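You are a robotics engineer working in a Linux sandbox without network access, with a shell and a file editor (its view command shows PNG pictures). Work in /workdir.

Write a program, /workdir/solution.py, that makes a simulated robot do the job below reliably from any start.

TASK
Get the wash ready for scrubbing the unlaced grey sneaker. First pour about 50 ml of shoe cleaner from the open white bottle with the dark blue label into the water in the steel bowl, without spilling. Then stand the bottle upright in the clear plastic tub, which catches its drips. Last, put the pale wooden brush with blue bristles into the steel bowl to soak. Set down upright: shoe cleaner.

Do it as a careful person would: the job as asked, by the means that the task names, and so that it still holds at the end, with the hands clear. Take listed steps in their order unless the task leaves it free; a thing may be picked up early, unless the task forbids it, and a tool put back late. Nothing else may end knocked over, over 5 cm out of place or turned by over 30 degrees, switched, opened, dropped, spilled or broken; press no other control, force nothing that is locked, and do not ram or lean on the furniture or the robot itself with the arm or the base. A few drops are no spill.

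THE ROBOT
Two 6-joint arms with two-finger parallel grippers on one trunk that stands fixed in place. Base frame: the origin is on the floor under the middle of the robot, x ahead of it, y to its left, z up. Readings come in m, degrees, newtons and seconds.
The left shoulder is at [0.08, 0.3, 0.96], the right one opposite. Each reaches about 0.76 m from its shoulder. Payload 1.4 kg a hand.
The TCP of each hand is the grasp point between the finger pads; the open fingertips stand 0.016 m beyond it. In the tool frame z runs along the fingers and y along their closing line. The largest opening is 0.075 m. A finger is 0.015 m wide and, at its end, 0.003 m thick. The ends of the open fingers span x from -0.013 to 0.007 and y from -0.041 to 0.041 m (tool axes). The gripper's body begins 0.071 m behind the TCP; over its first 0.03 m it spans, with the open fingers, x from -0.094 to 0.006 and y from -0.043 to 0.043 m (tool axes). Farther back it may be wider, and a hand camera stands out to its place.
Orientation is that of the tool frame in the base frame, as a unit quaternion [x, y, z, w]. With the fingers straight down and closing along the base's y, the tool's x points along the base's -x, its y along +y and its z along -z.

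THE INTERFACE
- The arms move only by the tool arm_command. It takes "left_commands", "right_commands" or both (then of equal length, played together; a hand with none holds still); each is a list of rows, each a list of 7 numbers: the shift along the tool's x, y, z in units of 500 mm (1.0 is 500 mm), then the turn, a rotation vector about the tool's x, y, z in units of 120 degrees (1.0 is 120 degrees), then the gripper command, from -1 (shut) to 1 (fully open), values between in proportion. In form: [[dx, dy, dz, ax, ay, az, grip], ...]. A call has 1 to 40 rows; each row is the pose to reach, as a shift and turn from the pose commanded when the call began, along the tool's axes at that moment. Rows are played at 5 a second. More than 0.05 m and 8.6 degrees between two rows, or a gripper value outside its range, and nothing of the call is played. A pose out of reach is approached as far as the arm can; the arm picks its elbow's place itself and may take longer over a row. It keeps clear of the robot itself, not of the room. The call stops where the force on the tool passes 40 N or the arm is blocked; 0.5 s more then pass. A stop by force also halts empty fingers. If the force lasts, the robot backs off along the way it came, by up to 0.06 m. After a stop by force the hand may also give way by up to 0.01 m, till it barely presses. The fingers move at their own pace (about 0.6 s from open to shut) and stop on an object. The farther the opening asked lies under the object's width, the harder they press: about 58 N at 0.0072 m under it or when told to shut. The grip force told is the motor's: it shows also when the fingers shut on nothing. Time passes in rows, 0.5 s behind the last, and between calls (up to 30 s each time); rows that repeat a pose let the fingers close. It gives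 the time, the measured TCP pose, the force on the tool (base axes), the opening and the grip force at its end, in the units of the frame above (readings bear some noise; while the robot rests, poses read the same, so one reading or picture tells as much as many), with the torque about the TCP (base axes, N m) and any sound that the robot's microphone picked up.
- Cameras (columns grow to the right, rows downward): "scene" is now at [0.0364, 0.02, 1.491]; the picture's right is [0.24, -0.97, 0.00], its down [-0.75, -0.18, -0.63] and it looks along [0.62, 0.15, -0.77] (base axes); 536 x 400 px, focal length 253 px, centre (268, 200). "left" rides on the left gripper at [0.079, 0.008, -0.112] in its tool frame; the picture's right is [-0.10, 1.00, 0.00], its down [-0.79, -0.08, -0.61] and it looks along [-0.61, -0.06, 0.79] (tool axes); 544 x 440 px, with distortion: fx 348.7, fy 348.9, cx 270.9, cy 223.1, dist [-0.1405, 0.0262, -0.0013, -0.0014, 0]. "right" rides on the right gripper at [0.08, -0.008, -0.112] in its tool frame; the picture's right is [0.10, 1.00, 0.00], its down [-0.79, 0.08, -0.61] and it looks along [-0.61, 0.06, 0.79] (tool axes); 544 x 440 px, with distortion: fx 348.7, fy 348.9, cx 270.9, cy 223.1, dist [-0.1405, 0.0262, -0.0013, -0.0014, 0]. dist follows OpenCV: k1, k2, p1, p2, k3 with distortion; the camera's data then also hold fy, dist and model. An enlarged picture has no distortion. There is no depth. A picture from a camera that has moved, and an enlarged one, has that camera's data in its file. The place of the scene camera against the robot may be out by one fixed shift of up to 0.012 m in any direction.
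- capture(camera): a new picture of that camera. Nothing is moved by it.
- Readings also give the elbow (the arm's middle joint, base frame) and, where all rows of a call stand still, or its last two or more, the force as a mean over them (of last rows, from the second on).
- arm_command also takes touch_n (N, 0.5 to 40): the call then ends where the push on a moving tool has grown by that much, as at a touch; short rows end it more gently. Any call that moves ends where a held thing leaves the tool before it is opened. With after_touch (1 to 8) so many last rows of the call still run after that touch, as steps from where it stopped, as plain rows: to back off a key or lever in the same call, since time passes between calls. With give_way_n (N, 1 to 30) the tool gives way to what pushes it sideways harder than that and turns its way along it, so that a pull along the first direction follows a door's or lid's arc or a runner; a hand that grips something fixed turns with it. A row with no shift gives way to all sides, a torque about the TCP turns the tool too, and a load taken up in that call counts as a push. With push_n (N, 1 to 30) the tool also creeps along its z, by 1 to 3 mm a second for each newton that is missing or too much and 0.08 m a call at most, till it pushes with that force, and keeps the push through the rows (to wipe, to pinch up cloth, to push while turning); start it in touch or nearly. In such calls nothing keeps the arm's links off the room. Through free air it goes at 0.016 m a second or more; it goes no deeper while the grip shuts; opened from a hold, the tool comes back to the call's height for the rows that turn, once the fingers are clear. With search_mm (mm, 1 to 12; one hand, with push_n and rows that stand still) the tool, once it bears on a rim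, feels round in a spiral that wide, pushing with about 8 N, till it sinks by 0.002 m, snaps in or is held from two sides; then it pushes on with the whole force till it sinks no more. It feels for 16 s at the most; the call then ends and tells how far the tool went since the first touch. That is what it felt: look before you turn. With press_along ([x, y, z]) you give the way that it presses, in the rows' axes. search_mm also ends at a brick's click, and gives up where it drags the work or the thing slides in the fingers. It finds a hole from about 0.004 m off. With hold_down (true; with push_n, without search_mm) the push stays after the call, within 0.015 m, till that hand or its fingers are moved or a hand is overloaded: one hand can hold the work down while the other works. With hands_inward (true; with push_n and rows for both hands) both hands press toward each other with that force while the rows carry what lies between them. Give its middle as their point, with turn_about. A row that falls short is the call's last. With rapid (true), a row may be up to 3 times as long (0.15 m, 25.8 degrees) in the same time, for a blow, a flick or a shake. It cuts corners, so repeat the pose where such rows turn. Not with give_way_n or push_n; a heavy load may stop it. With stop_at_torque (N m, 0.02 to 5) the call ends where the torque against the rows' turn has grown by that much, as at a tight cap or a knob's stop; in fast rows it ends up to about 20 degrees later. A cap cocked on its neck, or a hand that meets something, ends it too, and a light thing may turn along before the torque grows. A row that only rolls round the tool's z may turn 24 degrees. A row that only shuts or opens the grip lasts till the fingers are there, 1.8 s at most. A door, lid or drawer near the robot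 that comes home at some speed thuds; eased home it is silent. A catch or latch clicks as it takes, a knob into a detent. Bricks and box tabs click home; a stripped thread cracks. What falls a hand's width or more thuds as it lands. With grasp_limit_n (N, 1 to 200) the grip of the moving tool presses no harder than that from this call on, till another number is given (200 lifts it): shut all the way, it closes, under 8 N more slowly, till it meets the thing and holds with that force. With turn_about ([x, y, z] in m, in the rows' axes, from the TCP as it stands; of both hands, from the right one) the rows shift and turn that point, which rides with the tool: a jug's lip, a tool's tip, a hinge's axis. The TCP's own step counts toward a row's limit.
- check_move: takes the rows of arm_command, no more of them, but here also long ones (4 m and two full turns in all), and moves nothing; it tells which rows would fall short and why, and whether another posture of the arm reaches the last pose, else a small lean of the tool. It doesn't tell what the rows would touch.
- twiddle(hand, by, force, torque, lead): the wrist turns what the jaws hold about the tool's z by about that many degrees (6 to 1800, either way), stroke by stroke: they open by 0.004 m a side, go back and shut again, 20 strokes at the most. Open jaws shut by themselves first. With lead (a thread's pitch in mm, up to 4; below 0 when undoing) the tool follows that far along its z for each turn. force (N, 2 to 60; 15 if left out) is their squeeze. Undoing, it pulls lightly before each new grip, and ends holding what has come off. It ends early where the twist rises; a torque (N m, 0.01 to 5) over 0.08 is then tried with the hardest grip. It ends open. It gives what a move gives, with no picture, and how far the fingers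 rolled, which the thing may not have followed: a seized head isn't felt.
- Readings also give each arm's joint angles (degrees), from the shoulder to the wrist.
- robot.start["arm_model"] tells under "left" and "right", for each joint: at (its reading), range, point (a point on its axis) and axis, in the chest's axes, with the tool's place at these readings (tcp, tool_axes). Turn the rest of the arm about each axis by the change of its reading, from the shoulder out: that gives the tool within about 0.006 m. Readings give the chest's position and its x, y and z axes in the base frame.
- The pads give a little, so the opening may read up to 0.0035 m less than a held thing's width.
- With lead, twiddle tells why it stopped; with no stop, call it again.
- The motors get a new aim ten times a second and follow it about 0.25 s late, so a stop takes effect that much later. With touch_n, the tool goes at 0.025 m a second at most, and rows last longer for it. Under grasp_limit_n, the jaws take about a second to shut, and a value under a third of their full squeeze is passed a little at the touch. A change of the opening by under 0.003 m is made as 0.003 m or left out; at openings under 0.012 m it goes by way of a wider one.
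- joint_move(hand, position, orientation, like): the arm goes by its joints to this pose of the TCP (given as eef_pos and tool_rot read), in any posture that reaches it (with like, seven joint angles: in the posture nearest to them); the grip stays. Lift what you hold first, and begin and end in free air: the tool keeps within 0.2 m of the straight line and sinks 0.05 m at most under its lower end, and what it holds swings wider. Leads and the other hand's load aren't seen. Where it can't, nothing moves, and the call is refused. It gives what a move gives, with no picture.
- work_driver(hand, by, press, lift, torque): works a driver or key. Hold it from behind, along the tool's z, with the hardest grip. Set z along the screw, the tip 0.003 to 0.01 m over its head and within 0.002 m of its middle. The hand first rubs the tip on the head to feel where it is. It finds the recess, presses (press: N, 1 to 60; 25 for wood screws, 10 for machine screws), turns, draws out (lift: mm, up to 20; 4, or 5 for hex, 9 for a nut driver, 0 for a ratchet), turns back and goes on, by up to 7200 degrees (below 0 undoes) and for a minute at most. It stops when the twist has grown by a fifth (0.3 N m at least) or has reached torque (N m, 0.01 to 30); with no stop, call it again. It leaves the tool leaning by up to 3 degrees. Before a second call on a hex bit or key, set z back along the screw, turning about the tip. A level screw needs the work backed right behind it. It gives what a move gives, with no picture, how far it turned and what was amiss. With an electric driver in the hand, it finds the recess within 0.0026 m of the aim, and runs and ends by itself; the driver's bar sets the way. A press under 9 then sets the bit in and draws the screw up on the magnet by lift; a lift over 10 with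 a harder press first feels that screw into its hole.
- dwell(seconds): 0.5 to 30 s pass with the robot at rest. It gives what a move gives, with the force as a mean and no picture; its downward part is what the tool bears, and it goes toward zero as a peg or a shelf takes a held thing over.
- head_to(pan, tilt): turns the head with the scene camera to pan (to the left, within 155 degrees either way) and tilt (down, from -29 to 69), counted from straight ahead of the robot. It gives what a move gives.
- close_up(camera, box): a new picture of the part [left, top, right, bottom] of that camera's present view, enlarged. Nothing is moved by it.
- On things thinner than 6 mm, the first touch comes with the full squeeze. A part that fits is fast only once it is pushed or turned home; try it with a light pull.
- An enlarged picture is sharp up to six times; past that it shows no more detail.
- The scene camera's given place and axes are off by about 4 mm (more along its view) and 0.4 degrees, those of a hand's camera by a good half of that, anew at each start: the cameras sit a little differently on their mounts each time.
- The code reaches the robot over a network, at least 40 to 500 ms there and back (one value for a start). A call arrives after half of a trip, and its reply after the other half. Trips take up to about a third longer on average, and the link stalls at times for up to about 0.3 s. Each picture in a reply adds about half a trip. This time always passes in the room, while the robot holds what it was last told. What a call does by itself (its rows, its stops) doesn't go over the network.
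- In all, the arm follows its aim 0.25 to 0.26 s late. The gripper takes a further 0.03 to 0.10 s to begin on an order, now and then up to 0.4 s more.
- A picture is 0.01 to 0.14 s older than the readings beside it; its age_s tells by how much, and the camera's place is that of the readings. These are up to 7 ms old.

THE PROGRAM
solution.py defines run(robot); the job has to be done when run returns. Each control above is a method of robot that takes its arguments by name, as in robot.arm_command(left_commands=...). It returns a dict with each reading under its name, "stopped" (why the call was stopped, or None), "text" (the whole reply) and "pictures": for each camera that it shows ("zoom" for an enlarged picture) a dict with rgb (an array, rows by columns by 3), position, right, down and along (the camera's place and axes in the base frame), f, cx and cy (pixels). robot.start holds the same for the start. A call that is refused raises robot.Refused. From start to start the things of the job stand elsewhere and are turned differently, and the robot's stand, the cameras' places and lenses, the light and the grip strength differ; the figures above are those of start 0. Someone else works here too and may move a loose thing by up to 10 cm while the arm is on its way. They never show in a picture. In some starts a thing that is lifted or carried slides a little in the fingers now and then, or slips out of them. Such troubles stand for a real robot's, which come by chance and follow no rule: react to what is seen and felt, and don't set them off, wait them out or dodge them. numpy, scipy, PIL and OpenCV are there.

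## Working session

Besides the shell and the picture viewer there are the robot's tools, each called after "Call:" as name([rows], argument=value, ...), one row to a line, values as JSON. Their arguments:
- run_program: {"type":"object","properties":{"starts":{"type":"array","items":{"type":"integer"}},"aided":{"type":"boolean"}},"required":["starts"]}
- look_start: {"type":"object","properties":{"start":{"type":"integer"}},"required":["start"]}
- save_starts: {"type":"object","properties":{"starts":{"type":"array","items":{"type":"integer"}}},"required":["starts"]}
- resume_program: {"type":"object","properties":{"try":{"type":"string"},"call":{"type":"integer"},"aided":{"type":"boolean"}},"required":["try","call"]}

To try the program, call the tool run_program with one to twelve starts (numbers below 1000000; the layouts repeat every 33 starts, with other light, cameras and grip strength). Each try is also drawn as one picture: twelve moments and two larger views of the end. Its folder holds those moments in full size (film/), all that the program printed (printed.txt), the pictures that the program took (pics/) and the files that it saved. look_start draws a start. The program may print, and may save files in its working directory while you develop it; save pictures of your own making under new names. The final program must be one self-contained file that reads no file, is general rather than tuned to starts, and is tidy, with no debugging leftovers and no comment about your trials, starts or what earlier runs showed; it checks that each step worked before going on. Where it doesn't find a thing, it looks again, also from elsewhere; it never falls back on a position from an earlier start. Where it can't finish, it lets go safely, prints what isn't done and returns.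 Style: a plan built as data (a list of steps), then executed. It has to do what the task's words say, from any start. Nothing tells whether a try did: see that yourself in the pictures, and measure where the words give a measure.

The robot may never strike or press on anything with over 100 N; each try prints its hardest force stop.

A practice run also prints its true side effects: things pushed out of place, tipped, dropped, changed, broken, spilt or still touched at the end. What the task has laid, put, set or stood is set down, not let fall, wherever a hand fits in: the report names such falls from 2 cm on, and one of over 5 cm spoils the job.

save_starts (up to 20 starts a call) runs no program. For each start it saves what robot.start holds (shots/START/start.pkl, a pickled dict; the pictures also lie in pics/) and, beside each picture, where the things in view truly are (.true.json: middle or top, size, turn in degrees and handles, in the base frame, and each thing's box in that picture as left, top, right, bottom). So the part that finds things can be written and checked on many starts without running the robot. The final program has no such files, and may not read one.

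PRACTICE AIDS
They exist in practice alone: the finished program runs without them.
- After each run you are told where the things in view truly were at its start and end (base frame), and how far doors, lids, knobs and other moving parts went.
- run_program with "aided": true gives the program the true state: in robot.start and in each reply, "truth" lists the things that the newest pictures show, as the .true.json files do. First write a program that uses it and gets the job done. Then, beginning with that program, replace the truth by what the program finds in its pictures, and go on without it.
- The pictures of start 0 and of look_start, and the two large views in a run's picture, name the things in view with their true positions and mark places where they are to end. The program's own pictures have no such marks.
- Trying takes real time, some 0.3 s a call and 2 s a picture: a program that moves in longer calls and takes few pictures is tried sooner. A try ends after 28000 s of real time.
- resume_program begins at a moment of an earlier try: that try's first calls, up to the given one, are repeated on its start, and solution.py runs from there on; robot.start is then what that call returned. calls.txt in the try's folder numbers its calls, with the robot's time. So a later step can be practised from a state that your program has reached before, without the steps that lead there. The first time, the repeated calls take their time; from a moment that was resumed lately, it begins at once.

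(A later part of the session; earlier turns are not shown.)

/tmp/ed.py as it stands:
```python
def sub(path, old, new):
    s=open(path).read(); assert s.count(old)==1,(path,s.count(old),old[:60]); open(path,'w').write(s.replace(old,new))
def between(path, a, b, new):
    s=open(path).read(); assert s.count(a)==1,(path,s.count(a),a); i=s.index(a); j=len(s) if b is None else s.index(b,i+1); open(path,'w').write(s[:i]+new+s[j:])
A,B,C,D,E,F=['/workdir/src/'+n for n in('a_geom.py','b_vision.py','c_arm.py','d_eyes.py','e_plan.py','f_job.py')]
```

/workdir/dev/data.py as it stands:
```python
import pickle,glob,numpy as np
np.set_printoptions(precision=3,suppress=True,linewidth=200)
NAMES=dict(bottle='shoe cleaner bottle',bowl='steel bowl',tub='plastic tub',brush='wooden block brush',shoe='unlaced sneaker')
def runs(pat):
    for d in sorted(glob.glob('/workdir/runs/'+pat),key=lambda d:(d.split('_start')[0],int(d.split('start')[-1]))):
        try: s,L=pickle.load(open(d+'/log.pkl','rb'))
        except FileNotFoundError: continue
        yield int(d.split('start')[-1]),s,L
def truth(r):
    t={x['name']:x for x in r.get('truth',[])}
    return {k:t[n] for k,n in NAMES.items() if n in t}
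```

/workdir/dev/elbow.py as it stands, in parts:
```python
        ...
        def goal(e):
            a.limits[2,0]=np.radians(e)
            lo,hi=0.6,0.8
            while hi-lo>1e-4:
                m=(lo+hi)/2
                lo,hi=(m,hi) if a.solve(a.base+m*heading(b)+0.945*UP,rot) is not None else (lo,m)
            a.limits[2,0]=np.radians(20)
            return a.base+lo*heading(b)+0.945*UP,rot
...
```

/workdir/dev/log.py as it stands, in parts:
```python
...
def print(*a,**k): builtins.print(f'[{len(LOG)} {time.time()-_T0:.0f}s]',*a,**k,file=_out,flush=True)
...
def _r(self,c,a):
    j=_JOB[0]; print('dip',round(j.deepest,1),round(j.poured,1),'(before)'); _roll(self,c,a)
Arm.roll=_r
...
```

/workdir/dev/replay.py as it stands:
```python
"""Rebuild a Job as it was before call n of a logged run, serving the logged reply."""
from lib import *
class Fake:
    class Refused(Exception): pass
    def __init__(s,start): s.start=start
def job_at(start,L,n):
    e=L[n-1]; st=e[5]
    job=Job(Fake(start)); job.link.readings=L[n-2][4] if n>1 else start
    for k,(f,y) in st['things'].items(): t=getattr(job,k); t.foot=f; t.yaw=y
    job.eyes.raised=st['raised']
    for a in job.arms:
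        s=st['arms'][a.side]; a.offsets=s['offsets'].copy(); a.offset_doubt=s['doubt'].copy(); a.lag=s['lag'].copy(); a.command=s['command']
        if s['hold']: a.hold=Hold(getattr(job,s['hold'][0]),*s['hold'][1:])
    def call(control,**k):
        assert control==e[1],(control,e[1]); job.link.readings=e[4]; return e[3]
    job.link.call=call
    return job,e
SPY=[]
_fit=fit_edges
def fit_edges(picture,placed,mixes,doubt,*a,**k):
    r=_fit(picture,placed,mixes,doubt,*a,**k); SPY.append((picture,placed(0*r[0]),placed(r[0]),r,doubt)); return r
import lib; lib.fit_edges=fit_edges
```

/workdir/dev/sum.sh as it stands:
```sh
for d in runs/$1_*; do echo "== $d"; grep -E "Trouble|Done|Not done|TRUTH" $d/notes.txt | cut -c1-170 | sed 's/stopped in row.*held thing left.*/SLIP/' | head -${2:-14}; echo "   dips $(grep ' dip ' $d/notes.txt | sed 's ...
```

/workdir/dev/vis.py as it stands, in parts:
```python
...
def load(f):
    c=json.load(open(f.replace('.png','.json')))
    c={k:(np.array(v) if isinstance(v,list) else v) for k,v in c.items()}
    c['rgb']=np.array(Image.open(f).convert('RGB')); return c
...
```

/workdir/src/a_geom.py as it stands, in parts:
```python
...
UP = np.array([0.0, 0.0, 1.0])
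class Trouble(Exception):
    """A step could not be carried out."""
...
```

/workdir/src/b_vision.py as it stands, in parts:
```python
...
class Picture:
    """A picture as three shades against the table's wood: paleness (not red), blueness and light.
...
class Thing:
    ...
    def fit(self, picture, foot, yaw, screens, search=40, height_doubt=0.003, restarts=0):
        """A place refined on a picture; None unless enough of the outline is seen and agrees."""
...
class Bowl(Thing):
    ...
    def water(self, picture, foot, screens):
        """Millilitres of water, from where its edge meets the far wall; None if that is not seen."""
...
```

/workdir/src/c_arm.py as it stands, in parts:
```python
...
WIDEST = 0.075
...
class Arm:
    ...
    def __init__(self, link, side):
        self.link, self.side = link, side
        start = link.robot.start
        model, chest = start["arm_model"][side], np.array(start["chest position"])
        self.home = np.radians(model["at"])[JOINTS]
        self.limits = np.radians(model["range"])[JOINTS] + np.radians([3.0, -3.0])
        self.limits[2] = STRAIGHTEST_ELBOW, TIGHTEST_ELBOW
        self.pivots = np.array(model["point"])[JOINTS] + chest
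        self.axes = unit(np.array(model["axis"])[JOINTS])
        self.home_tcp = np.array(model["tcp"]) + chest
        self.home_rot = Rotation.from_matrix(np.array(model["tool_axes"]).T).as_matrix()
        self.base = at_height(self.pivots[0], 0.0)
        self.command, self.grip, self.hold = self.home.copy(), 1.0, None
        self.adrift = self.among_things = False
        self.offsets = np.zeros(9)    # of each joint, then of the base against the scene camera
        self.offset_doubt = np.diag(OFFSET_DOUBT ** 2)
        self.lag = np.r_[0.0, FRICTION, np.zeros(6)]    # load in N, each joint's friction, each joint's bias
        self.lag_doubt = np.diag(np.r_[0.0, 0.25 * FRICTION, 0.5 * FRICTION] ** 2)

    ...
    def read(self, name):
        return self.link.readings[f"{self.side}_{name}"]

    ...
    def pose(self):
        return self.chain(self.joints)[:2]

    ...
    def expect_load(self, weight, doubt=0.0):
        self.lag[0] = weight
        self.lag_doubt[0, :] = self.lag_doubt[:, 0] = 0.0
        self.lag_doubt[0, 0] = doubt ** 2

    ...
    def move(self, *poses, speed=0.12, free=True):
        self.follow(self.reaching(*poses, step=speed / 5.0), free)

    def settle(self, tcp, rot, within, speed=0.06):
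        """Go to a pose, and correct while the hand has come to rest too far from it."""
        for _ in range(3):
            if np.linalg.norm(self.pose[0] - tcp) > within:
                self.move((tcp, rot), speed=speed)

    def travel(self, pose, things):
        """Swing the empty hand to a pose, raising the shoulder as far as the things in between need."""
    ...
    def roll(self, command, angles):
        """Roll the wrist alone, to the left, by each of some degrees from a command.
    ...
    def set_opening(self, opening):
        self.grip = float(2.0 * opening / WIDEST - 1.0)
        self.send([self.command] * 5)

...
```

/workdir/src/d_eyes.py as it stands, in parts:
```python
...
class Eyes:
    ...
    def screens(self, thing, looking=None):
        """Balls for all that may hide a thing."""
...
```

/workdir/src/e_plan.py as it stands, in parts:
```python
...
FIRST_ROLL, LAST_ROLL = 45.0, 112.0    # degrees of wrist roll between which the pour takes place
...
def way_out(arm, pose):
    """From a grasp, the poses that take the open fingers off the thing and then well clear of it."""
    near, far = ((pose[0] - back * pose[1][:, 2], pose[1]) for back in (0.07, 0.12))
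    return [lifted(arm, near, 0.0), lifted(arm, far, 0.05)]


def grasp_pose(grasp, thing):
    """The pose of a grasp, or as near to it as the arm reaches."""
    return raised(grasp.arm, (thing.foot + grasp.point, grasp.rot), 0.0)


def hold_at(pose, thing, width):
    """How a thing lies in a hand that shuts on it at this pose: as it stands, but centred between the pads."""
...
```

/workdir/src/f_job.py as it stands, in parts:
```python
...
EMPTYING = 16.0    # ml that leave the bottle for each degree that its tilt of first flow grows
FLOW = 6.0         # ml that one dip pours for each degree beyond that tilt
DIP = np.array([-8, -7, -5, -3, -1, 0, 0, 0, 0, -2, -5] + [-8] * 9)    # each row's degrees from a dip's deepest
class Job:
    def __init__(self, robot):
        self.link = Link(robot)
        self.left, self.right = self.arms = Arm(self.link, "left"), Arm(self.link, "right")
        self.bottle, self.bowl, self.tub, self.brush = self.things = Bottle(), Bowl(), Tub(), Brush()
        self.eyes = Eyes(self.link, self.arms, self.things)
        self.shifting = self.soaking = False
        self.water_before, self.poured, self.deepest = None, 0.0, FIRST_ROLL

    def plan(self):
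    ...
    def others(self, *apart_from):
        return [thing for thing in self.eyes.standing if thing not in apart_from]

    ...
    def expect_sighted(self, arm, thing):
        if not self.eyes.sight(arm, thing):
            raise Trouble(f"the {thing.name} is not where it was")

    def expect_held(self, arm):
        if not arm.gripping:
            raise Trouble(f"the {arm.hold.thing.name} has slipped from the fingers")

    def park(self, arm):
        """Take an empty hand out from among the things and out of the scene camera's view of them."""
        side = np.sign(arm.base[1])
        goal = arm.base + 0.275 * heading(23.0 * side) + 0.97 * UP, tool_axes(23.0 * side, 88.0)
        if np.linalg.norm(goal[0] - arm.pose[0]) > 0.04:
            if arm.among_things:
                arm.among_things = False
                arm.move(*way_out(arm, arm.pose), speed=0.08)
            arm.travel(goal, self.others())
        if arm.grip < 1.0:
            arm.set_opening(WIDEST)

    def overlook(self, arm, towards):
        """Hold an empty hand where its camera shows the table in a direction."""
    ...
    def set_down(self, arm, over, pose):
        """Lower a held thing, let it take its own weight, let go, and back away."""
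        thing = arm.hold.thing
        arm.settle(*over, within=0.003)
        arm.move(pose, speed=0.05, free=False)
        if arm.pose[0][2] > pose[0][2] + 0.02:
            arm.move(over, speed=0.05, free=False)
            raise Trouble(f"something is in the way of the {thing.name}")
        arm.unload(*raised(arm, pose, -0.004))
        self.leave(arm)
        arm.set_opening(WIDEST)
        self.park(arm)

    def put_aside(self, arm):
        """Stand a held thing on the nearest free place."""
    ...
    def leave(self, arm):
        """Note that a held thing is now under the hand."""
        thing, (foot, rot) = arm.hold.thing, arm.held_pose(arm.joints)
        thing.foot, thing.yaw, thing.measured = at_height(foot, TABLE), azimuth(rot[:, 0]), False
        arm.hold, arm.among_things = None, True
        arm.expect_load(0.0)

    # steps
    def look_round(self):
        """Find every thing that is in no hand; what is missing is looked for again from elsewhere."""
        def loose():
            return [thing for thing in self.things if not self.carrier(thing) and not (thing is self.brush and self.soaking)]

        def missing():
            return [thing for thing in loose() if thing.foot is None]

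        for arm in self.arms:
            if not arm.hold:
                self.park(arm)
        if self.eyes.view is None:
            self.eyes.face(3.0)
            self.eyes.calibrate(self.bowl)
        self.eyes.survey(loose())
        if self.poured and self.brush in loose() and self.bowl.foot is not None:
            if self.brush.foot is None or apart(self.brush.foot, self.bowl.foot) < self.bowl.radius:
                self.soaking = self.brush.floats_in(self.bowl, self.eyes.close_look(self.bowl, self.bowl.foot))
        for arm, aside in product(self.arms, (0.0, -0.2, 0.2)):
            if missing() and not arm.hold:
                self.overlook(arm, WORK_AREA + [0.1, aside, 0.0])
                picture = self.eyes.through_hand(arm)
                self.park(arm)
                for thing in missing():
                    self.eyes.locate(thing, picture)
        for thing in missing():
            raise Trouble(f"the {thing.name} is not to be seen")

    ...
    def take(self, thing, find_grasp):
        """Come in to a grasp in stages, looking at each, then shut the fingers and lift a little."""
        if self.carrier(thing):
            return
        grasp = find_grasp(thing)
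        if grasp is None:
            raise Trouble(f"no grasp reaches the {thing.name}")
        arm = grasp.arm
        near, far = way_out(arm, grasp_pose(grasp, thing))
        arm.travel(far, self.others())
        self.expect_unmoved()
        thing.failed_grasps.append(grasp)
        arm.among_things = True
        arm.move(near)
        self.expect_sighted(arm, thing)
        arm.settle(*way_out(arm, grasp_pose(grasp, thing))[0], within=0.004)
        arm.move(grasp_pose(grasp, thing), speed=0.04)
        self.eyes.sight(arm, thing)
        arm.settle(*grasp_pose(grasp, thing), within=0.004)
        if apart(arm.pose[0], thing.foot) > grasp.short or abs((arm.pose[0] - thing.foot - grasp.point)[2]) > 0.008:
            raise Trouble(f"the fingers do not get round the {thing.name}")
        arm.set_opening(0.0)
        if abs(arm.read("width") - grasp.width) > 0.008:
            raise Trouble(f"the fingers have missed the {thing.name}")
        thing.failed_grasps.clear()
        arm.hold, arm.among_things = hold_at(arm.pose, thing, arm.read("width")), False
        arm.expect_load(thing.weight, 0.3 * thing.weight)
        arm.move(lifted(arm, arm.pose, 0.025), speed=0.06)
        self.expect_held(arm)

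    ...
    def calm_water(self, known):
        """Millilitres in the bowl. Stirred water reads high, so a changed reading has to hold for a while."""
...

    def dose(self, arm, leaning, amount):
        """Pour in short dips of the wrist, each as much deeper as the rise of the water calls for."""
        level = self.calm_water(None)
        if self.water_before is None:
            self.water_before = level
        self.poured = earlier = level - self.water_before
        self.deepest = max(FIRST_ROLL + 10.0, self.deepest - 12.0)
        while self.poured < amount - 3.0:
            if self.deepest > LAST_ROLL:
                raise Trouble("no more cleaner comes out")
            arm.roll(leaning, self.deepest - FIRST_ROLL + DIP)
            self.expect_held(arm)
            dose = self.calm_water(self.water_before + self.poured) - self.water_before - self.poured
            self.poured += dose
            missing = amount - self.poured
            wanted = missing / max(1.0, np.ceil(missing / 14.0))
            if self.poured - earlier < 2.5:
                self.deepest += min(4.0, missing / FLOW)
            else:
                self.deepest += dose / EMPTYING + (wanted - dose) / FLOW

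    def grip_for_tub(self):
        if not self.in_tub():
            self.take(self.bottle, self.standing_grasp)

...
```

```bash
cd /workdir; bash dev/sum.sh 025 14 | sed 's/ (before)//g'
```

```text
== runs/025_start16
[95 911s] TRUTH moved bottle [0.522, -0.148, 0.848] [0.525, -0.147, 0.848] 80.0 0
[108 944s] TRUTH moved brush [0.346, -0.004, 0.772] [0.305, 0.072, 0.772] 177.0 0
[110 949s] Trouble while trying to take the brush: the brush is not where it was.
[123 996s] TRUTH moved brush [0.305, 0.072, 0.772] [0.305, 0.075, 0.772] 178.0 0
[132 1037s] TRUTH moved brush [0.476, 0.15, 0.806] [0.477, 0.154, 0.801] 160.0 68
[140 1061s] Done: about 49 ml poured, the bottle is in the tub, the brush is in the bowl.
   dips 87.0 1.0;91.0 0.2;92.1 6.9;93.0 16.3;93.9 26.4;94.6 38.2;93.5 49.5;
== runs/025_start19
[129 1113s] TRUTH moved brush [0.545, 0.149, 0.806] [0.544, 0.145, 0.801] -18.0 68
[137 1138s] Done: about 51 ml poured, the bottle is in the tub, the brush is in the bowl.
   dips 87.0 -0.0;91.0 0.3;92.7 2.7;94.3 9.4;94.5 21.9;94.9 32.3;95.3 41.7;94.2 51.2;
== runs/025_start21
[119 1065s] TRUTH moved brush [0.354, -0.025, 0.772] [0.347, 0.027, 0.772] 27.0 0
[121 1070s] Trouble while trying to take the brush: the brush is not where it was.
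[146 1168s] TRUTH moved brush [0.446, 0.205, 0.807] [0.447, 0.208, 0.801] 166.0 67
[154 1188s] Done: about 49 ml poured, the bottle is in the tub, the brush is in the bowl.
   dips 87.0 0.7;91.0 1.8;92.6 4.6;93.1 17.0;94.0 27.3;94.6 38.9;93.8 48.5;
== runs/025_start23
[136 1117s] TRUTH moved brush [0.478, 0.237, 0.805] [0.479, 0.241, 0.801] 171.0 67
[144 1142s] Done: about 49 ml poured, the bottle is in the tub, the brush is in the bowl.
   dips 87.0 0.4;91.0 0.6;92.4 4.9;93.8 11.9;94.8 23.8;95.8 36.3;94.7 48.6;
== runs/025_start24
[45 182s] TRUTH moved bottle [0.601, 0.1, 0.844] [0.599, 0.102, 0.844] 65.0 0
[151 1252s] TRUTH moved brush [0.497, 0.215, 0.802] [0.498, 0.218, 0.801] 170.0 68
[159 1277s] Done: about 50 ml poured, the bottle is in the tub, the brush is in the bowl.
   dips 87.0 -0.1;91.0 0.1;92.2 6.3;93.3 14.7;93.7 28.1;94.8 37.4;93.5 50.0;
== runs/025_start25
[144 1195s] TRUTH moved bottle [0.611, -0.15, 0.848] [0.614, -0.149, 0.848] -148.0 0
[184 1290s] TRUTH moved brush [0.465, -0.023, 0.772] [0.547, -0.011, 0.772] 98.0 0
[186 1293s] Trouble while trying to take the brush: the brush is not where it was.
[186 1293s] Trouble while trying to take the brush: the left arm cannot reach there.
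[204 1376s] TRUTH moved brush [0.525, 0.179, 0.81] [0.524, 0.183, 0.801] 165.0 67
[212 1397s] Done: about 51 ml poured, the bottle is in the tub, the brush is in the bowl.
   dips 56.4 4.5;58.4 3.9;60.4 3.5;62.0 5.4;64.2 3.5;66.0 4.3;68.0 4.0;69.9 4.1;71.8 3.7;73.7 4.1;75.7 3.6;77.6 3.8;79.4 4.8;81.4 3.8;83.5 2.9;85.3 3.7;87.3 3.0;89.1 4.4;91.0 4.3;92.4 7.7;93.6 15.0;94.4 26.4;95.6 36.4;94.0 50.6;
== runs/025_start26
[26 86s] Trouble while trying to bring the bottle within reach: the left arm was stopped: SLIP
[40 142s] Trouble while trying to bring the bottle within reach: the left arm was stopped: SLIP
[77 321s] TRUTH moved bottle [0.689, -0.031, 0.844] [0.688, -0.028, 0.844] -162.0 1
[171 1335s] TRUTH moved brush [0.58, 0.211, 0.809] [0.577, 0.207, 0.801] -9.0 68
[179 1358s] Done: about 49 ml poured, the bottle is in the tub, the brush is in the bowl.
   dips 64.8 3.0;88.8 1.2;92.8 1.3;93.4 14.5;93.9 27.6;94.8 38.2;93.8 49.1;
== runs/025_start28
[54 239s] Trouble while trying to pour 50 ml of cleaner into the bowl: the hand cannot reach the steel bowl with that grip.
[165 1199s] Trouble while trying to put the brush into the bowl: the left arm was stopped: SLIP
[182 1230s] TRUTH moved brush [0.458, -0.037, 0.772] [0.533, -0.081, 0.772] -179.0 0
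[184 1234s] Trouble while trying to take the brush: the brush is not where it was.
[206 1310s] TRUTH moved brush [0.541, 0.112, 0.805] [0.542, 0.116, 0.801] 158.0 68
[214 1330s] Done: about 49 ml poured, the bottle is in the tub, the brush is in the bowl.
   dips 87.0 0.5;91.0 0.5;92.5 4.2;93.9 11.7;94.7 24.2;95.5 37.3;94.4 49.1;
== runs/025_start29
[124 1200s] TRUTH moved bottle [0.628, -0.192, 0.849] [0.635, -0.191, 0.848] -151.0 0
[134 1226s] TRUTH moved brush [0.412, 0.025, 0.772] [0.462, 0.033, 0.772] -14.0 0
[136 1229s] Trouble while trying to take the brush: the brush is not where it was.
[158 1313s] TRUTH moved brush [0.505, 0.202, 0.808] [0.504, 0.199, 0.801] -13.0 67
[166 1336s] Done: about 52 ml poured, the bottle is in the tub, the brush is in the bowl.
   dips 87.0 0.3;91.0 0.2;92.4 5.0;93.6 13.2;94.1 26.7;94.8 38.5;94.6 46.3;93.6 52.4;
== runs/025_start3
[108 1060s] TRUTH moved brush [0.363, -0.023, 0.772] [0.433, -0.078, 0.772] -157.0 0
[110 1064s] Trouble while trying to take the brush: the brush is not where it was.
[110 1064s] Trouble while trying to take the brush: the left arm cannot reach there.
[131 1157s] TRUTH moved brush [0.479, 0.168, 0.806] [0.48, 0.172, 0.801] 164.0 67
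[139 1181s] Done: about 51 ml poured, the bottle is in the tub, the brush is in the bowl.
   dips 87.0 -0.4;91.0 -0.4;95.0 0.7;95.7 13.3;96.3 26.5;96.9 38.9;95.5 50.6;
== runs/025_start30
[27 83s] Trouble while trying to take the bottle: the fingers do not get round the shoe cleaner bottle.
[154 1307s] TRUTH moved brush [0.566, -0.101, 0.772] [0.568, -0.103, 0.772] -144.0 0
[163 1345s] TRUTH moved brush [0.506, 0.131, 0.806] [0.507, 0.136, 0.801] -136.0 68
[171 1369s] Done: about 51 ml poured, the bottle is in the tub, the brush is in the bowl.
   dips 87.0 -0.3;91.0 -0.1;92.5 4.1;93.6 12.7;94.6 24.0;94.7 35.4;94.6 44.7;93.6 51.5;
== runs/025_start32
[115 1092s] TRUTH moved brush [0.486, -0.096, 0.772] [0.546, -0.055, 0.772] 3.0 0
[117 1095s] Trouble while trying to take the brush: the brush is not where it was.
[140 1177s] TRUTH moved brush [0.492, 0.219, 0.808] [0.489, 0.216, 0.801] -11.0 67
[148 1197s] Done: about 49 ml poured, the bottle is in the tub, the brush is in the bowl.
   dips 87.0 0.4;91.0 0.4;92.7 3.0;93.8 12.1;94.8 24.0;95.7 36.5;94.5 49.3;
```

```bash
cd /workdir && sed -n 1,200p runs/025_start28/notes.txt | awk '/^\[(4[0-9]|5[0-9]) /' | cut -c1-220; echo; awk '/^\[(1[5-9]|2[0-9]|3[0-9]) /' runs/025_start30/notes.txt | cut -c1-200; echo; awk '/^\[(5[5-9]|6[0-9]|7[0-4]) /' runs/025_start25/notes.txt | cut -c1-200;  sed -n 58,76p runs/025_start25/calls.txt; ls dev
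```

```text
[40 171s]  move right err [-0. -0. -0.] rot [-0.2  0.   0.1] 
[41 174s] sight True right shoe cleaner bottle offs [-0.4  0.4  0.6  0.3 -0.7 -2.5] [-7. -4.  3.] tcp-foot [ -3.  -1. 107.]
[42 181s]  grip right 0.0 0.0595 52.0
[43 186s]  move right err [ 6.  2. 11.] rot [ 0.9 -2.  -0.1] bottle foot [98.3  0.6 43.1] pitch 22.1 w 0.0594 load 1.41 tilt 1.7 true tilt 1 est-true [ 8.  7. 33.]
[43 186s] == done take
[44 187s] held bottle foot [132.2  -0.6  46.4] pitch 19.9 w 0.0594 load 1.41 tilt 0.6 true tilt 1 est-true [4. 4. 1.]
[45 189s] watch bottle foot [132.2  -0.6  46.4] pitch 19.9 w 0.0594 load 1.41 tilt 1.0 true tilt 1 est-true [ 3.  1. -2.]
[46 196s]  move right err [ -4.  -2. -11.] rot [-0.7  1.3  0.2] bottle foot [132.2  -0.6  46.4] pitch 19.9 w 0.0594 load 1.62 tilt 1.5 true tilt 2 est-true [ 4. -0. -2.]
[47 200s]  move right err [-1.  0. -5.] rot [-0.2  0.8  0.1] bottle foot [132.2  -0.6  46.4] pitch 19.9 w 0.0594 load 1.70 tilt 0.8 true tilt 1 est-true [ 3.  0. -3.]
[48 202s]  move right err [-1. -0. -5.] rot [-0.1  0.8  0.1] bottle foot [132.2  -0.6  46.4] pitch 19.9 w 0.0594 load 1.72 tilt 0.8 true tilt 1 est-true [ 3. -1. -3.]
[49 206s]  move right err [-1. -0. -3.] rot [-0.   0.6  0.1] bottle foot [132.2  -0.6  46.4] pitch 19.9 w 0.0594 load 1.73 tilt 0.6 true tilt 1 est-true [ 3. -0. -2.]
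[50 210s]  move right err [-0.  1.  3.] rot [0.1 0.1 0.1] bottle foot [132.2  -0.6  46.4] pitch 19.9 w 0.0594 load 1.73 tilt 0.1 true tilt 0 est-true [ 2.  1. -2.]
[51 215s]  unload err [-1.  0.  4.] rot [-0.1  0.4  0.1] bottle foot [132.2  -0.6  46.4] pitch 19.9 w 0.0594 load 0.00 tilt 0.4 true tilt 1 est-true [ 3.  1. -0.]
[52 218s]  grip right 0.075 0.075 0.0
[53 226s]  move right err [1. 1. 7.] rot [ 0.5 -1.  -0. ] 
[54 239s] pour raised the hand cannot reach the steel bowl with that grip
[54 239s] Trouble while trying to pour 50 ml of cleaner into the bowl: the hand cannot reach the steel bowl with that grip.
[56 242s] == done shift
[59 261s]  move right err [1. 0. 2.] rot [ 0.1 -0.3 -0.1] 

[16 42s] sight True left shoe cleaner bottle offs [ 0.2 -0.1  0.5  1.7  0.8 -1.2] [-6.  2.  1.] tcp-foot [-210.  112.  218.]
[17 51s] == done measure
[17 51s] == done shift
[23 68s]  move right err [0. 0. 1.] rot [-0.1 -0.4  0.1] 
[24 71s] sight True right shoe cleaner bottle offs [ 0.3 -0.8  0.3 -0.8 -0.7  0.5] [-12.  -3.  -0.] tcp-foot [-63. -33. 140.]
[25 75s]  move right err [0. 0. 1.] rot [-0.  -0.1  0.1] 
[26 79s]  move right err [0. 1. 4.] rot [-0.2 -0.5  0.3] 
[27 83s] sight True right shoe cleaner bottle offs [ 0.1 -0.3  0.1 -1.1 -0.7  0.1] [-24.  -6.  -0.] tcp-foot [-14.  -6. 115.]
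[27 83s] take raised the fingers do not get round the shoe cleaner bottle
[27 83s] Trouble while trying to take the bottle: the fingers do not get round the shoe cleaner bottle.
[28 91s]  move right err [-1.  1. -6.] rot [ 0.3  0.5 -0.1] 
[36 122s]  move right err [-1.  1.  1.] rot [-0.  -0.   0.1] 
[37 125s] sight True right shoe cleaner bottle offs [ 0.1 -0.1 -0.2 -1.2 -0.9  0.1] [-23.  -6.   0.] tcp-foot [-62. -18. 187.]
[38 131s]  move right err [-0.  1.  2.] rot [ 0.  -0.2  0. ] 
[39 134s] sight True right shoe cleaner bottle offs [ 0.1  0.1 -0.4 -1.4 -0.9  0. ] [-25.  -7.  -0.] tcp-foot [  1.   2. 181.]

[61 217s] dip 55.0 0.0 (before)
[67 238s] dip 56.4 4.5 (before)
[69 247s] dip 58.4 3.9 (before)
[71 256s] dip 60.4 3.5 (before)
[73 266s] dip 62.0 5.4 (before)
58 112.9 s dwell
59 113.0 s close_up
60 115.6 s dwell
61 115.6 s close_up
62 120.3 s arm_command
63 120.3 s close_up
64 123.0 s dwell
65 123.0 s close_up
66 125.7 s dwell
67 125.7 s close_up
68 130.4 s arm_command
69 130.4 s close_up
70 135.1 s arm_command
71 135.1 s close_up
72 139.8 s arm_command
73 139.8 s close_up
74 144.5 s arm_command
75 144.6 s close_up
76 149.2 s arm_command
b1.py
b2.py
b3.py
b4.py
b5.py
base.py
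data.py
drop.py
e1.py
e2.py
e3.py
e4.py
e5.py
e6.py
e7.py
elbow.py
f1.py
f2.py
f3.py
f4.py
f5.py
f6.py
g1.py
g2.py
lib.py
log.py
nopour.py
p1.py
p2.py
p3.py
r1.py
r10.py
r11.py
r2.py
r3.py
r4.py
r5.py
r6.py
r7.py
r7v.py
r8.py
r9.py
replay.py
sum.sh
v1.py
v2.py
v3.py
vis.py
w1.py
w2.py
x26.py
x26s.py
```

```bash
cd /workdir/dev && cat lib.py; cat > w3.py <<'E'
from replay import *
import sys
for name,s,L in runs(sys.argv[1]):
    out=[]; level=0.04
    for i,e in enumerate(L):
        if e[1]!='close_up': continue
        h=e[5]['arms']['right']['hold']
        if not h or h[0]!='bottle' or abs(e[4]['right_joint angles'][6])<35: continue
        job,_=job_at(s,L,i+1)
        job.eyes.view=Picture(s['pictures']['scene'],np.zeros(3)); job.bowl.level=level
        SPY.clear(); p=Picture(e[3]['pictures']['zoom'],job.eyes.raised*UP); sc=job.eyes.screens(job.bowl)
        f=job.bowl.fit(p,job.bowl.foot,0.0,sc,height_doubt=0.02)
        if not f: out.append('-'); continue
        w=job.bowl.water(p,f.foot,sc); level=job.bowl.level
        out.append(f"{e[0]}: roll {e[4]['right_joint angles'][6]} ml {w and round(w,1)} foot {((f.foot-job.bowl.foot)*1e3).round(2)} share {f.share:.2f} n {len(SPY[-1][3].fits)} fits {SPY[-1][3].fits.mean():.2f}")
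    print(name); print('\n'.join(out[:int(sys.argv[2])]))
E
python3 w3.py 025_start25 22
```

```text
import sys; sys.path.insert(0,'/workdir/dev')
from data import *
import glob as _g
exec(''.join(open(f).read() for f in sorted(_g.glob('/workdir/src/[a-y]_*.py'))))
from PIL import Image
def overlay(data,pic,edges,fits=None,S=1):
    im=cv2.resize(np.array(data['rgb']),None,fx=S,fy=S,interpolation=cv2.INTER_CUBIC)
    uv=pic.project(edges[:,0])
    for j,(u,v) in enumerate(uv):
        if abs(u)<3000 and abs(v)<3000: cv2.circle(im,(int(round((u+.5)*S-.5)),int(round((v+.5)*S-.5))),1,(0,255,0) if fits is None or fits[j] else (255,0,0),-1)
    return im
def sheet(ims,cols,scale=1.0,out='/workdir/pics/a.png'):
    ims=[cv2.resize(i,None,fx=scale,fy=scale,interpolation=cv2.INTER_AREA) for i in ims]
    h=max(i.shape[0] for i in ims); w=max(i.shape[1] for i in ims); W=np.zeros((h*((len(ims)+cols-1)//cols),w*cols,3),np.uint8)
    for j,i in enumerate(ims): W[j//cols*h:j//cols*h+i.shape[0],j%cols*w:j%cols*w+i.shape[1]]=i
    Image.fromarray(W).save(out)
def shrink(d,k):
    im=cv2.resize(np.array(d['rgb']),None,fx=k,fy=k,interpolation=cv2.INTER_AREA); kx,ky=im.shape[1]/np.shape(d['rgb'])[1],im.shape[0]/np.shape(d['rgb'])[0]
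    return dict(d,rgb=im,f=d['f']*kx,fy=d['f']*ky,cx=(d['cx']+.5)*kx-.5,cy=(d['cy']+.5)*ky-.5)
25
55: roll -46.0 ml 448.7 foot [-1.6  -1.06  2.36] share 0.86 n 86 fits 0.58
57: roll -46.0 ml 452.4 foot [-1.15 -0.78  1.51] share 0.89 n 92 fits 0.60
59: roll -46.0 ml 449.3 foot [-1.42 -1.    2.13] share 0.77 n 90 fits 0.51
61: roll -46.0 ml 448.3 foot [-1.61 -1.08  2.4 ] share 0.78 n 90 fits 0.63
63: roll -48.1 ml 452.2 foot [-0.96 -0.66  1.2 ] share 0.87 n 83 fits 0.63
65: roll -48.1 ml 452.9 foot [-1.05 -0.7   1.31] share 0.94 n 81 fits 0.58
67: roll -48.1 ml 452.8 foot [-0.83 -0.57  0.96] share 0.87 n 81 fits 0.65
69: roll -49.4 ml 452.2 foot [-0.85 -0.61  1.02] share 0.87 n 82 fits 0.61
71: roll -51.2 ml 451.8 foot [-0.81 -0.59  0.77] share 0.89 n 82 fits 0.65
73: roll -53.5 ml 453.7 foot [-0.77 -0.58  0.93] share 0.87 n 80 fits 0.55
75: roll -55.1 ml 451.8 foot [-1.09 -0.75  1.47] share 0.91 n 82 fits 0.52
77: roll -57.2 ml 452.6 foot [-0.42 -0.33  0.38] share 0.86 n 82 fits 0.61
79: roll -58.7 ml 452.3 foot [-0.97 -0.71  1.31] share 0.86 n 83 fits 0.59
81: roll -61.1 ml 452.4 foot [-0.95 -0.65  1.18] share 0.86 n 82 fits 0.56
83: roll -62.7 ml 452.0 foot [-1.2  -0.8   1.62] share 0.82 n 85 fits 0.55
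85: roll -64.9 ml 452.4 foot [-0.76 -0.56  0.87] share 0.89 n 80 fits 0.61
87: roll -66.7 ml 452.0 foot [-1.15 -0.89  1.55] share 0.86 n 82 fits 0.56
89: roll -68.6 ml 452.1 foot [-0.86 -0.72  1.04] share 0.83 n 80 fits 0.57
91: roll -70.3 ml 453.1 foot [-1.   -0.8   1.21] share 0.88 n 82 fits 0.60
93: roll -72.1 ml 452.1 foot [-0.43 -0.29  0.37] share 0.89 n 87 fits 0.61
95: roll -74.0 ml 451.2 foot [-0.97 -0.7   1.23] share 0.91 n 86 fits 0.57
97: roll -76.2 ml 452.0 foot [-1.   -0.67  1.24] share 0.89 n 85 fits 0.58
```

```bash
cd /workdir/dev && cat > w4.py <<'E'
from replay import *
import sys
for name,s,L in runs(sys.argv[1]):
    res={k:[] for k in 'abc'}; lev=dict(a=0.04,b=0.04,c=0.04); first=None; rolls=[]
    for i,e in enumerate(L):
        if e[1]!='close_up': continue
        h=e[5]['arms']['right']['hold']
        if not h or h[0]!='bottle' or abs(e[4]['right_joint angles'][6])<35: continue
        job,_=job_at(s,L,i+1); SPY.clear()
        p=Picture(e[3]['pictures']['zoom'],job.eyes.raised*UP); sc=job.eyes.screens(job.bowl)
        fa=job.bowl.fit(p,job.bowl.foot,0.0,sc,height_doubt=0.02); fb=job.bowl.fit(p,job.bowl.foot,0.0,sc,height_doubt=1e-4)
        if not fa or not fb: continue
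        first=first or fa; rolls.append(abs(e[4]['right_joint angles'][6]))
        for k,f in dict(a=fa,b=fb,c=first).items():
            job.bowl.level=lev[k]; w=job.bowl.water(p,f.foot,sc); lev[k]=job.bowl.level; res[k].append(w or np.nan)
    rolls=np.array(rolls); dry=rolls<78
    o=f'{name:>3} n{dry.sum()}'
    for k in 'abc':
        v=np.array(res[k]); o+=f' | {k}: sd {np.nanstd(v[dry]):.2f} range {np.nanmax(v[dry])-np.nanmin(v[dry]):.1f} total {np.nanmean(v[-2:])-np.nanmedian(v[dry]):.1f} miss {np.isnan(v).sum()}'
    print(o,flush=True)
E
(python3 w4.py '025_*' > /tmp/w4a.txt &  python3 w4.py '021_*' > /tmp/w4b.txt; wait); cat /tmp/w4a.txt /tmp/w4b.txt
```

```text
  3 n11 | a: sd 0.21 range 0.7 total 50.7 miss 0 | b: sd 0.24 range 0.7 total 50.6 miss 0 | c: sd 0.15 range 0.5 total 51.4 miss 0
 16 n12 | a: sd 0.38 range 1.2 total 49.2 miss 0 | b: sd 0.37 range 1.5 total 50.3 miss 0 | c: sd 0.25 range 0.9 total 49.4 miss 0
 19 n12 | a: sd 0.27 range 0.9 total 51.2 miss 0 | b: sd 0.14 range 0.5 total 51.1 miss 0 | c: sd 0.37 range 1.1 total 51.3 miss 0
 21 n11 | a: sd 0.33 range 1.1 total 47.8 miss 0 | b: sd 0.49 range 1.7 total 47.2 miss 0 | c: sd 0.31 range 1.0 total 47.6 miss 0
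 23 n12 | a: sd 0.24 range 1.0 total 48.4 miss 0 | b: sd 0.30 range 1.1 total 49.4 miss 0 | c: sd 0.26 range 1.0 total 48.2 miss 0
 24 n11 | a: sd 0.19 range 0.6 total 50.0 miss 0 | b: sd 0.17 range 0.7 total 50.8 miss 0 | c: sd 0.42 range 1.6 total 48.9 miss 0
 25 n22 | a: sd 1.33 range 5.4 total 46.6 miss 0 | b: sd 0.83 range 3.3 total 47.3 miss 0 | c: sd 0.89 range 3.5 total 44.2 miss 0
 26 n10 | a: sd 0.93 range 4.0 total 48.7 miss 0 | b: sd 0.63 range 2.0 total 49.4 miss 0 | c: sd 0.89 range 3.7 total 48.0 miss 0
 28 n12 | a: sd 0.42 range 1.5 total 48.3 miss 0 | b: sd 0.34 range 1.3 total 48.7 miss 0 | c: sd 0.41 range 1.6 total 48.7 miss 0
 29 n11 | a: sd 0.12 range 0.4 total 52.2 miss 0 | b: sd 0.15 range 0.5 total 52.4 miss 0 | c: sd 0.13 range 0.4 total 52.3 miss 0
 30 n11 | a: sd 0.28 range 1.0 total 51.4 miss 0 | b: sd 0.44 range 1.7 total 52.7 miss 0 | c: sd 0.27 range 0.9 total 51.3 miss 0
 32 n12 | a: sd 0.31 range 1.1 total 49.6 miss 0 | b: sd 0.28 range 0.8 total 49.5 miss 0 | c: sd 0.28 range 1.0 total 49.6 miss 0
  2 n11 | a: sd 0.19 range 0.6 total 49.0 miss 0 | b: sd 0.58 range 1.9 total 51.9 miss 0 | c: sd 0.10 range 0.4 total 48.7 miss 0
  3 n11 | a: sd 0.31 range 1.1 total 48.4 miss 0 | b: sd 0.31 range 1.2 total 48.4 miss 0 | c: sd 0.36 range 1.2 total 49.1 miss 0
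  6 n12 | a: sd 0.52 range 1.6 total 48.7 miss 0 | b: sd 0.63 range 2.0 total 49.0 miss 0 | c: sd 0.54 range 1.8 total 49.6 miss 0
 10 n12 | a: sd 0.27 range 0.8 total 49.5 miss 0 | b: sd 0.28 range 1.1 total 49.2 miss 0 | c: sd 0.20 range 0.6 total 49.1 miss 0
 11 n11 | a: sd 0.39 range 1.1 total 50.5 miss 0 | b: sd 0.36 range 1.4 total 50.2 miss 0 | c: sd 0.30 range 1.3 total 49.9 miss 0
 13 n11 | a: sd 0.39 range 1.4 total 49.5 miss 0 | b: sd 0.70 range 2.2 total 50.8 miss 0 | c: sd 0.30 range 1.1 total 49.7 miss 0
 15 n15 | a: sd 1.00 range 3.2 total 48.7 miss 0 | b: sd 1.31 range 4.4 total 50.0 miss 0 | c: sd 1.09 range 3.7 total 49.3 miss 0
 17 n11 | a: sd 0.33 range 1.0 total 49.6 miss 0 | b: sd 0.52 range 2.0 total 49.7 miss 0 | c: sd 0.40 range 1.4 total 49.7 miss 0
 18 n11 | a: sd 0.12 range 0.4 total 49.1 miss 0 | b: sd 0.22 range 0.7 total 49.4 miss 0 | c: sd 0.15 range 0.5 total 49.0 miss 0
 22 n15 | a: sd 6.41 range 25.7 total 49.4 miss 0 | b: sd 6.50 range 25.9 total 50.0 miss 0 | c: sd 6.35 range 25.1 total 49.4 miss 0
 26 n44 | a: sd 7.14 range 17.8 total 46.5 miss 1 | b: sd 7.55 range 18.0 total 47.9 miss 1 | c: sd 9.51 range 29.8 total 46.1 miss 1
 31 n11 | a: sd 0.32 range 1.2 total 48.9 miss 0 | b: sd 0.27 range 1.2 total 49.3 miss 0 | c: sd 0.29 range 1.0 total 49.6 miss 0
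```

```bash
cd /workdir && python3 - <<'E'
exec(open('/tmp/ed.py').read())
sub(F,'''        self.water_before, self.poured, self.deepest = None, 0.0, FIRST_ROLL
''','''        self.levels, self.poured, self.deepest = [], 0.0, FIRST_ROLL
''')
between(F,'''    def dose(self, arm, leaning, amount):''','''    def grip_for_tub''','''    def read_poured(self):
        """Measure how far the water stands over its readings from before the first flow."""
        self.levels.append(self.calm_water(self.levels[-1] if self.levels else None))
        self.poured = self.levels[-1] - np.median([level for level in self.levels if level < self.levels[0] + 6.0])

    def dose(self, arm, leaning, amount):
        """Pour in short dips of the wrist, each as much deeper as the rise of the water calls for."""
        self.read_poured()
        earlier, self.deepest = self.poured, max(FIRST_ROLL + 10.0, self.deepest - 12.0)
        while self.poured < amount - 3.0:
            if self.deepest > LAST_ROLL:
                raise Trouble("no more cleaner comes out")
            arm.roll(leaning, self.deepest - FIRST_ROLL + DIP)
            self.expect_held(arm)
            self.read_poured()
            dose, missing = self.levels[-1] - self.levels[-2], amount - self.poured
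            wanted = missing / max(1.0, np.ceil(missing / 14.0))
            if self.poured - earlier < 2.5:
                self.deepest += min(4.0, missing / FLOW)
            else:
                self.deepest += dose / EMPTYING + (wanted - dose) / FLOW

''')
sub(F,"        if self.poured and self.brush in loose()","        if self.levels and self.brush in loose()")
# remembered way back
sub(C,"        self.adrift = self.among_things = False\n","        self.adrift = False    # stopped, so that the commanded pose is not known\n        self.way_back = []     # poses that take the empty hand out from among the things\n")
between(F,'''        if np.linalg.norm(goal[0] - arm.pose[0]) > 0.04:''','''        if arm.grip < 1.0:
            arm.set_opening(WIDEST)

    def overlook''','''        way_back, arm.way_back = arm.way_back, []
        if way_back:
            arm.move(*way_back, speed=0.08)
        if np.linalg.norm(goal[0] - arm.pose[0]) > 0.04:
            arm.travel(goal, self.others())
''')
sub(F,"        arm.hold, arm.among_things = None, True\n        arm.expect_load(0.0)\n","        arm.hold, arm.way_back = None, way_out(arm, arm.pose)\n        arm.expect_load(0.0)\n")
sub(F,'''        arm.among_things = True
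        arm.move(near)
        self.expect_sighted(arm, thing)
        arm.settle(*way_out(arm, grasp_pose(grasp, thing))[0], within=0.004)
''','''        arm.way_back = [far]
        arm.move(near)
        self.expect_sighted(arm, thing)
        arm.way_back = way_out(arm, grasp_pose(grasp, thing))
        arm.settle(*arm.way_back[0], within=0.004)
''')
sub(F,'''arm.hold, arm.among_things = hold_at(arm.pose, thing, arm.read("width")), False''','''arm.hold, arm.way_back = hold_at(arm.pose, thing, arm.read("width")), []''')
sub(F,'''        self.leave(arm)
        arm.set_opening(WIDEST)
        arm.move(over, speed=0.05)
        arm.among_things = False
''','''        self.leave(arm)
        arm.way_back = [over]
        arm.set_opening(WIDEST)
''')
E
grep -n among_things src/*.py; cat dev/w1.py | head -30; python3 - <<'E'
import pickle
s,L=pickle.load(open('/workdir/runs/025_start19/log.pkl','rb'))
for t in s['truth']:
    if t['name'] in('steel bowl','shoe cleaner bottle'): print(t)
E
```

```text
import sys,glob,pickle; sys.path.insert(0,'dev')
from vis import *
np.set_printoptions(precision=4,suppress=True,linewidth=200)
run=sys.argv[1]
fs=sorted(glob.glob(run+'/pics/*zoom.png'))
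L=pickle.load(open(run+'/log.pkl','rb')); T=[];last=None
for n,name,k,r,cmd in L:
    if 'time' in r: last=r
    if name=='close_up': T.append((last['time'],last['right_joint angles'][6],r['truth'][0].get('tilt')) if last else (0,0,0))
A=np.linspace(0,2*np.pi,180,endpoint=False)
x=[0.498,0.117,0.091]; w=None
for f,t in zip(fs,T):
    c=load(f); l=logs(c)
    x,q,*_=fit_edges(c,l[...,0]-l[...,1],lambda x:circle([x[0],x[1],0.835],x[2],A),x,[.02,.02,.003],[40,20,10,5,3],0.03)
    if w is None: w=[0.072,0.797]
    w,qw,pts,ok,r=fit_edges(c,l[...,0]-l[...,2],lambda w:circle([x[0],x[1],w[1]],w[0],np.linspace(-1.9,1.9,160)+0.2),w,[.01,.02],[20,10,5,3],0.02)
    if f==fs[0]: w0=w
    print(f[-12:-9],t,x,'%.2f'%q,w.round(5),'%.2f %.2f'%(qw,r[ok].std()),'ml %.1f'%(np.pi*((w[0]+w0[0])/2)**2*(w[1]-w0[1])*1e6))
{'name': 'shoe cleaner bottle', 'centre': [0.674, 0.04, 0.844], 'size': [0.062, 0.062, 0.188], 'yaw': 100.0, 'tilt': 0, 'foot_top_z': [0.75, 0.938]}
{'name': 'steel bowl', 'centre': [0.544, 0.148, 0.793], 'size': [0.184, 0.181, 0.087], 'yaw': -45.0, 'tilt': 0, 'foot_top_z': [0.75, 0.837]}
```

```bash
cd /workdir && python3 - <<'E'
exec(open('/tmp/ed.py').read())
sub(F,'''        if arm.grip < 1.0:
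            arm.set_opening(WIDEST)

    def overlook''','''
    def overlook''')
E
awk '/^\[(2[5-9]|3[0-9]|9[0-9]|10[0-5]) /' runs/025_start19/notes.txt | cut -c1-190; python3 - <<'E'
import pickle
s,L=pickle.load(open('/workdir/runs/025_start19/log.pkl','rb'))
for e in L[30:36]: print(e[0],e[1],e[4]['right_eef_pos'],e[4]['right_tool_rot'],e[4]['right_joint angles'])
E
```

```text
[25 70s]  move right err [-2. -2. -3.] rot [-0.3  0.5  0. ] 
[26 75s]  move right err [0. 1. 3.] rot [ 0.1 -0.3  0.1] 
[27 78s] sight True right shoe cleaner bottle offs [-0.6  0.5  0.4  0.9  0.8 -1.2] [-1. -2.  2.] tcp-foot [  1.  -1. 111.]
[28 82s]  grip right 0.0 0.0594 57.4
[29 86s]  move right err [ 1.  1. -2.] rot [ 0.2 -0.4  0. ] bottle foot [103.7   0.1  40.7] pitch 21.5 w 0.0594 load 2.03 tilt 0.2 true tilt 1 est-true [-0. -0. -2.]
[29 86s] == done take
[30 87s] held bottle foot [104.9   0.1  37.5] pitch 20.0 w 0.0594 load 2.03 tilt 1.7 true tilt 1 est-true [-1. -1. -2.]
[31 90s] watch bottle foot [104.9   0.1  37.5] pitch 20.0 w 0.0594 load 2.03 tilt 1.4 true tilt 1 est-true [0. 0. 1.]
[32 101s]  move right err [ 0.  0. -2.] rot [0.  0.1 0. ] bottle foot [104.9   0.1  37.5] pitch 20.0 w 0.0594 load 2.00 tilt 0.1 true tilt 1 est-true [2. 2. 1.]
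[37 108s] held bottle foot [104.2   0.1  38.4] pitch 20.1 w 0.0594 load 2.00 tilt 0.1 true tilt 1 est-true [2. 2. 1.]
[38 109s] watch bottle foot [104.2   0.1  38.4] pitch 20.1 w 0.0594 load 2.00 tilt 0.3 true tilt 1 est-true [ 2.  1. -1.]
[39 121s]  move right err [-0.  0. -1.] rot [0.2 0.6 0.1] bottle foot [104.2   0.1  38.4] pitch 20.1 w 0.0594 load 2.30 tilt 47.2 true tilt 48 est-true [-2.  3.  3.]
[92 853s] dip 95.3 41.7 (before)
[98 943s] dip 94.2 51.2 (before)
[100 993s]  move right err [2. 0. 8.] rot [ 0.3 -1.2  0.1] bottle foot [104.2   0.1  38.4] pitch 20.1 w 0.0592 load 2.29 tilt 1.3 true tilt 3 est-true [ 3. -1. -1.]
[100 993s] == done pour
[100 993s] == done take
[101 996s] held bottle foot [103.9   0.3  38.9] pitch 20.2 w 0.0592 load 2.29 tilt 1.4 true tilt 3 est-true [ 4. -1. -1.]
[102 999s] watch bottle foot [103.9   0.3  38.9] pitch 20.2 w 0.0592 load 2.29 tilt 1.3 true tilt 3 est-true [ 3.  1. -1.]
[103 1009s]  move right err [0. 0. 2.] rot [-0.  -0.4 -0.1] bottle foot [103.9   0.3  38.9] pitch 20.2 w 0.0592 load 2.29 tilt 0.4 true tilt 2 est-true [-1. -2. -2.]
[105 1014s] held bottle foot [105.1   0.3  37.8] pitch 20.1 w 0.0592 load 2.29 tilt 0.3 true tilt 2 est-true [-2. -2. -3.]
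31 close_up [0.6811, 0.0444, 0.8944] [-0.199, 0.792, 0.154, 0.557] [28.8, 62.7, 0.0, 56.1, -9.3, 89.2, 1.1]
32 arm_command [0.6351, 0.0568, 0.9799] [-0.217, 0.781, 0.166, 0.562] [31.7, 47.3, 0.0, 66.1, -5.1, 89.6, 0.8]
33 close_up [0.6351, 0.0568, 0.9799] [-0.217, 0.781, 0.166, 0.562] [31.7, 47.3, 0.0, 66.1, -5.1, 89.6, 0.8]
34 close_up [0.6351, 0.0568, 0.9799] [-0.217, 0.781, 0.166, 0.562] [31.7, 47.3, 0.0, 66.1, -5.1, 89.6, 0.8]
35 close_up [0.6351, 0.0568, 0.9799] [-0.217, 0.781, 0.166, 0.562] [31.7, 47.3, 0.0, 66.1, -5.1, 89.6, 0.8]
36 close_up [0.6351, 0.0568, 0.9799] [-0.217, 0.781, 0.166, 0.562] [31.7, 47.3, 0.0, 66.1, -5.1, 89.6, 0.8]
```

```bash
cd /workdir && cat > solution.py <<'E'
import numpy as np
def run(robot):
    r=robot.joint_move(hand='right',position=[0.6351,0.0568,1.02],orientation=[-0.217,0.781,0.166,0.562],like=[31.7,47.3,0.0,66.1,-5.1,89.6,0.8])
    Q=[];F=[]
    for k in range(60):
        s=(-1)**k
        rows=[[0,0,0,0,s*a/120,0,-1] for a in (2,4,6,6,6,5,4,3,2,1,0,0)]
        r=robot.arm_command(right_commands=rows)
        if r['stopped']: print(k,r['stopped']); return
        Q.append(r['right_joint angles']);F.append(list(r['right_force'])+list(r['right_wrist_torque']))
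    Q=np.array(Q);F=np.array(F); m=(Q[::2]+Q[1::2])/2; f=(F[::2]+F[1::2])/2
    print('mean',m.mean(0).round(3),'se',(m.std(0)/len(m)**.5).round(3),'half',((Q[::2]-Q[1::2])/2).mean(0).round(2))
    print('F',f.mean(0).round(3),(f.std(0)/len(f)**.5).round(3))
E
```

```text
(no output)
```

Call:
resume_program(try="025_start19", call=32)

```text
start 19: the program ran to its end; ended at 241 s after 61 calls; force stops 0; side effects: cleaner is still touched; picture: runs/026_start19/film.png
truly, at the start (base frame, m): shoe cleaner bottle middle [0.674, 0.04, 0.844], turned 100.0 degrees; steel bowl middle [0.544, 0.148, 0.793], turned -45.0 degrees; plastic tub middle [0.636, -0.214, 0.77], turned 107.0 degrees; wooden block brush middle [0.45, 0.0, 0.772], turned 30.0 degrees; shoelace middle [0.501, 0.479, 0.752]; unlaced sneaker middle [0.684, 0.35, 0.814], turned 157.0 degrees
truly, at the end (base frame, m): shoe cleaner bottle middle [0.623, 0.047, 0.973], turned 103.0 degrees; steel bowl middle [0.544, 0.148, 0.793], turned -45.0 degrees; plastic tub middle [0.636, -0.214, 0.77], turned 107.0 degrees; wooden block brush middle [0.45, 0.0, 0.772], turned 30.0 degrees; shoelace middle [0.501, 0.479, 0.752]; unlaced sneaker middle [0.684, 0.35, 0.814], turned 157.0 degrees; microfibre cloth middle [0.931, 0.087, 0.762], its own corners [[0.921, 0.001, 0.757], [0.896, 0.14, 0.768], [0.997, 0.185, 0.752], [0.852, 0.133, 0.768]], 44% lying open; horsehair brush middle [0.861, 0.267, 0.771], turned 1.0 degrees; shoe stacker middle [0.98, -0.073, 0.824], turned -47.0 degrees; laced sneaker middle [0.973, -0.079, 0.805], turned 51.0 degrees
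mean [31.68  47.187  0.    59.863  5.512 89.693  0.812] se [0.006 0.015 0.    0.032 0.036 0.014 0.01 ] half [ 0.    1.02  0.   -0.65  0.62  0.01 -0.  ]
F [-0.338 -0.165 -2.645  0.02  -0.035  0.003] [0.291 0.171 0.105 0.003 0.004 0.003]
```

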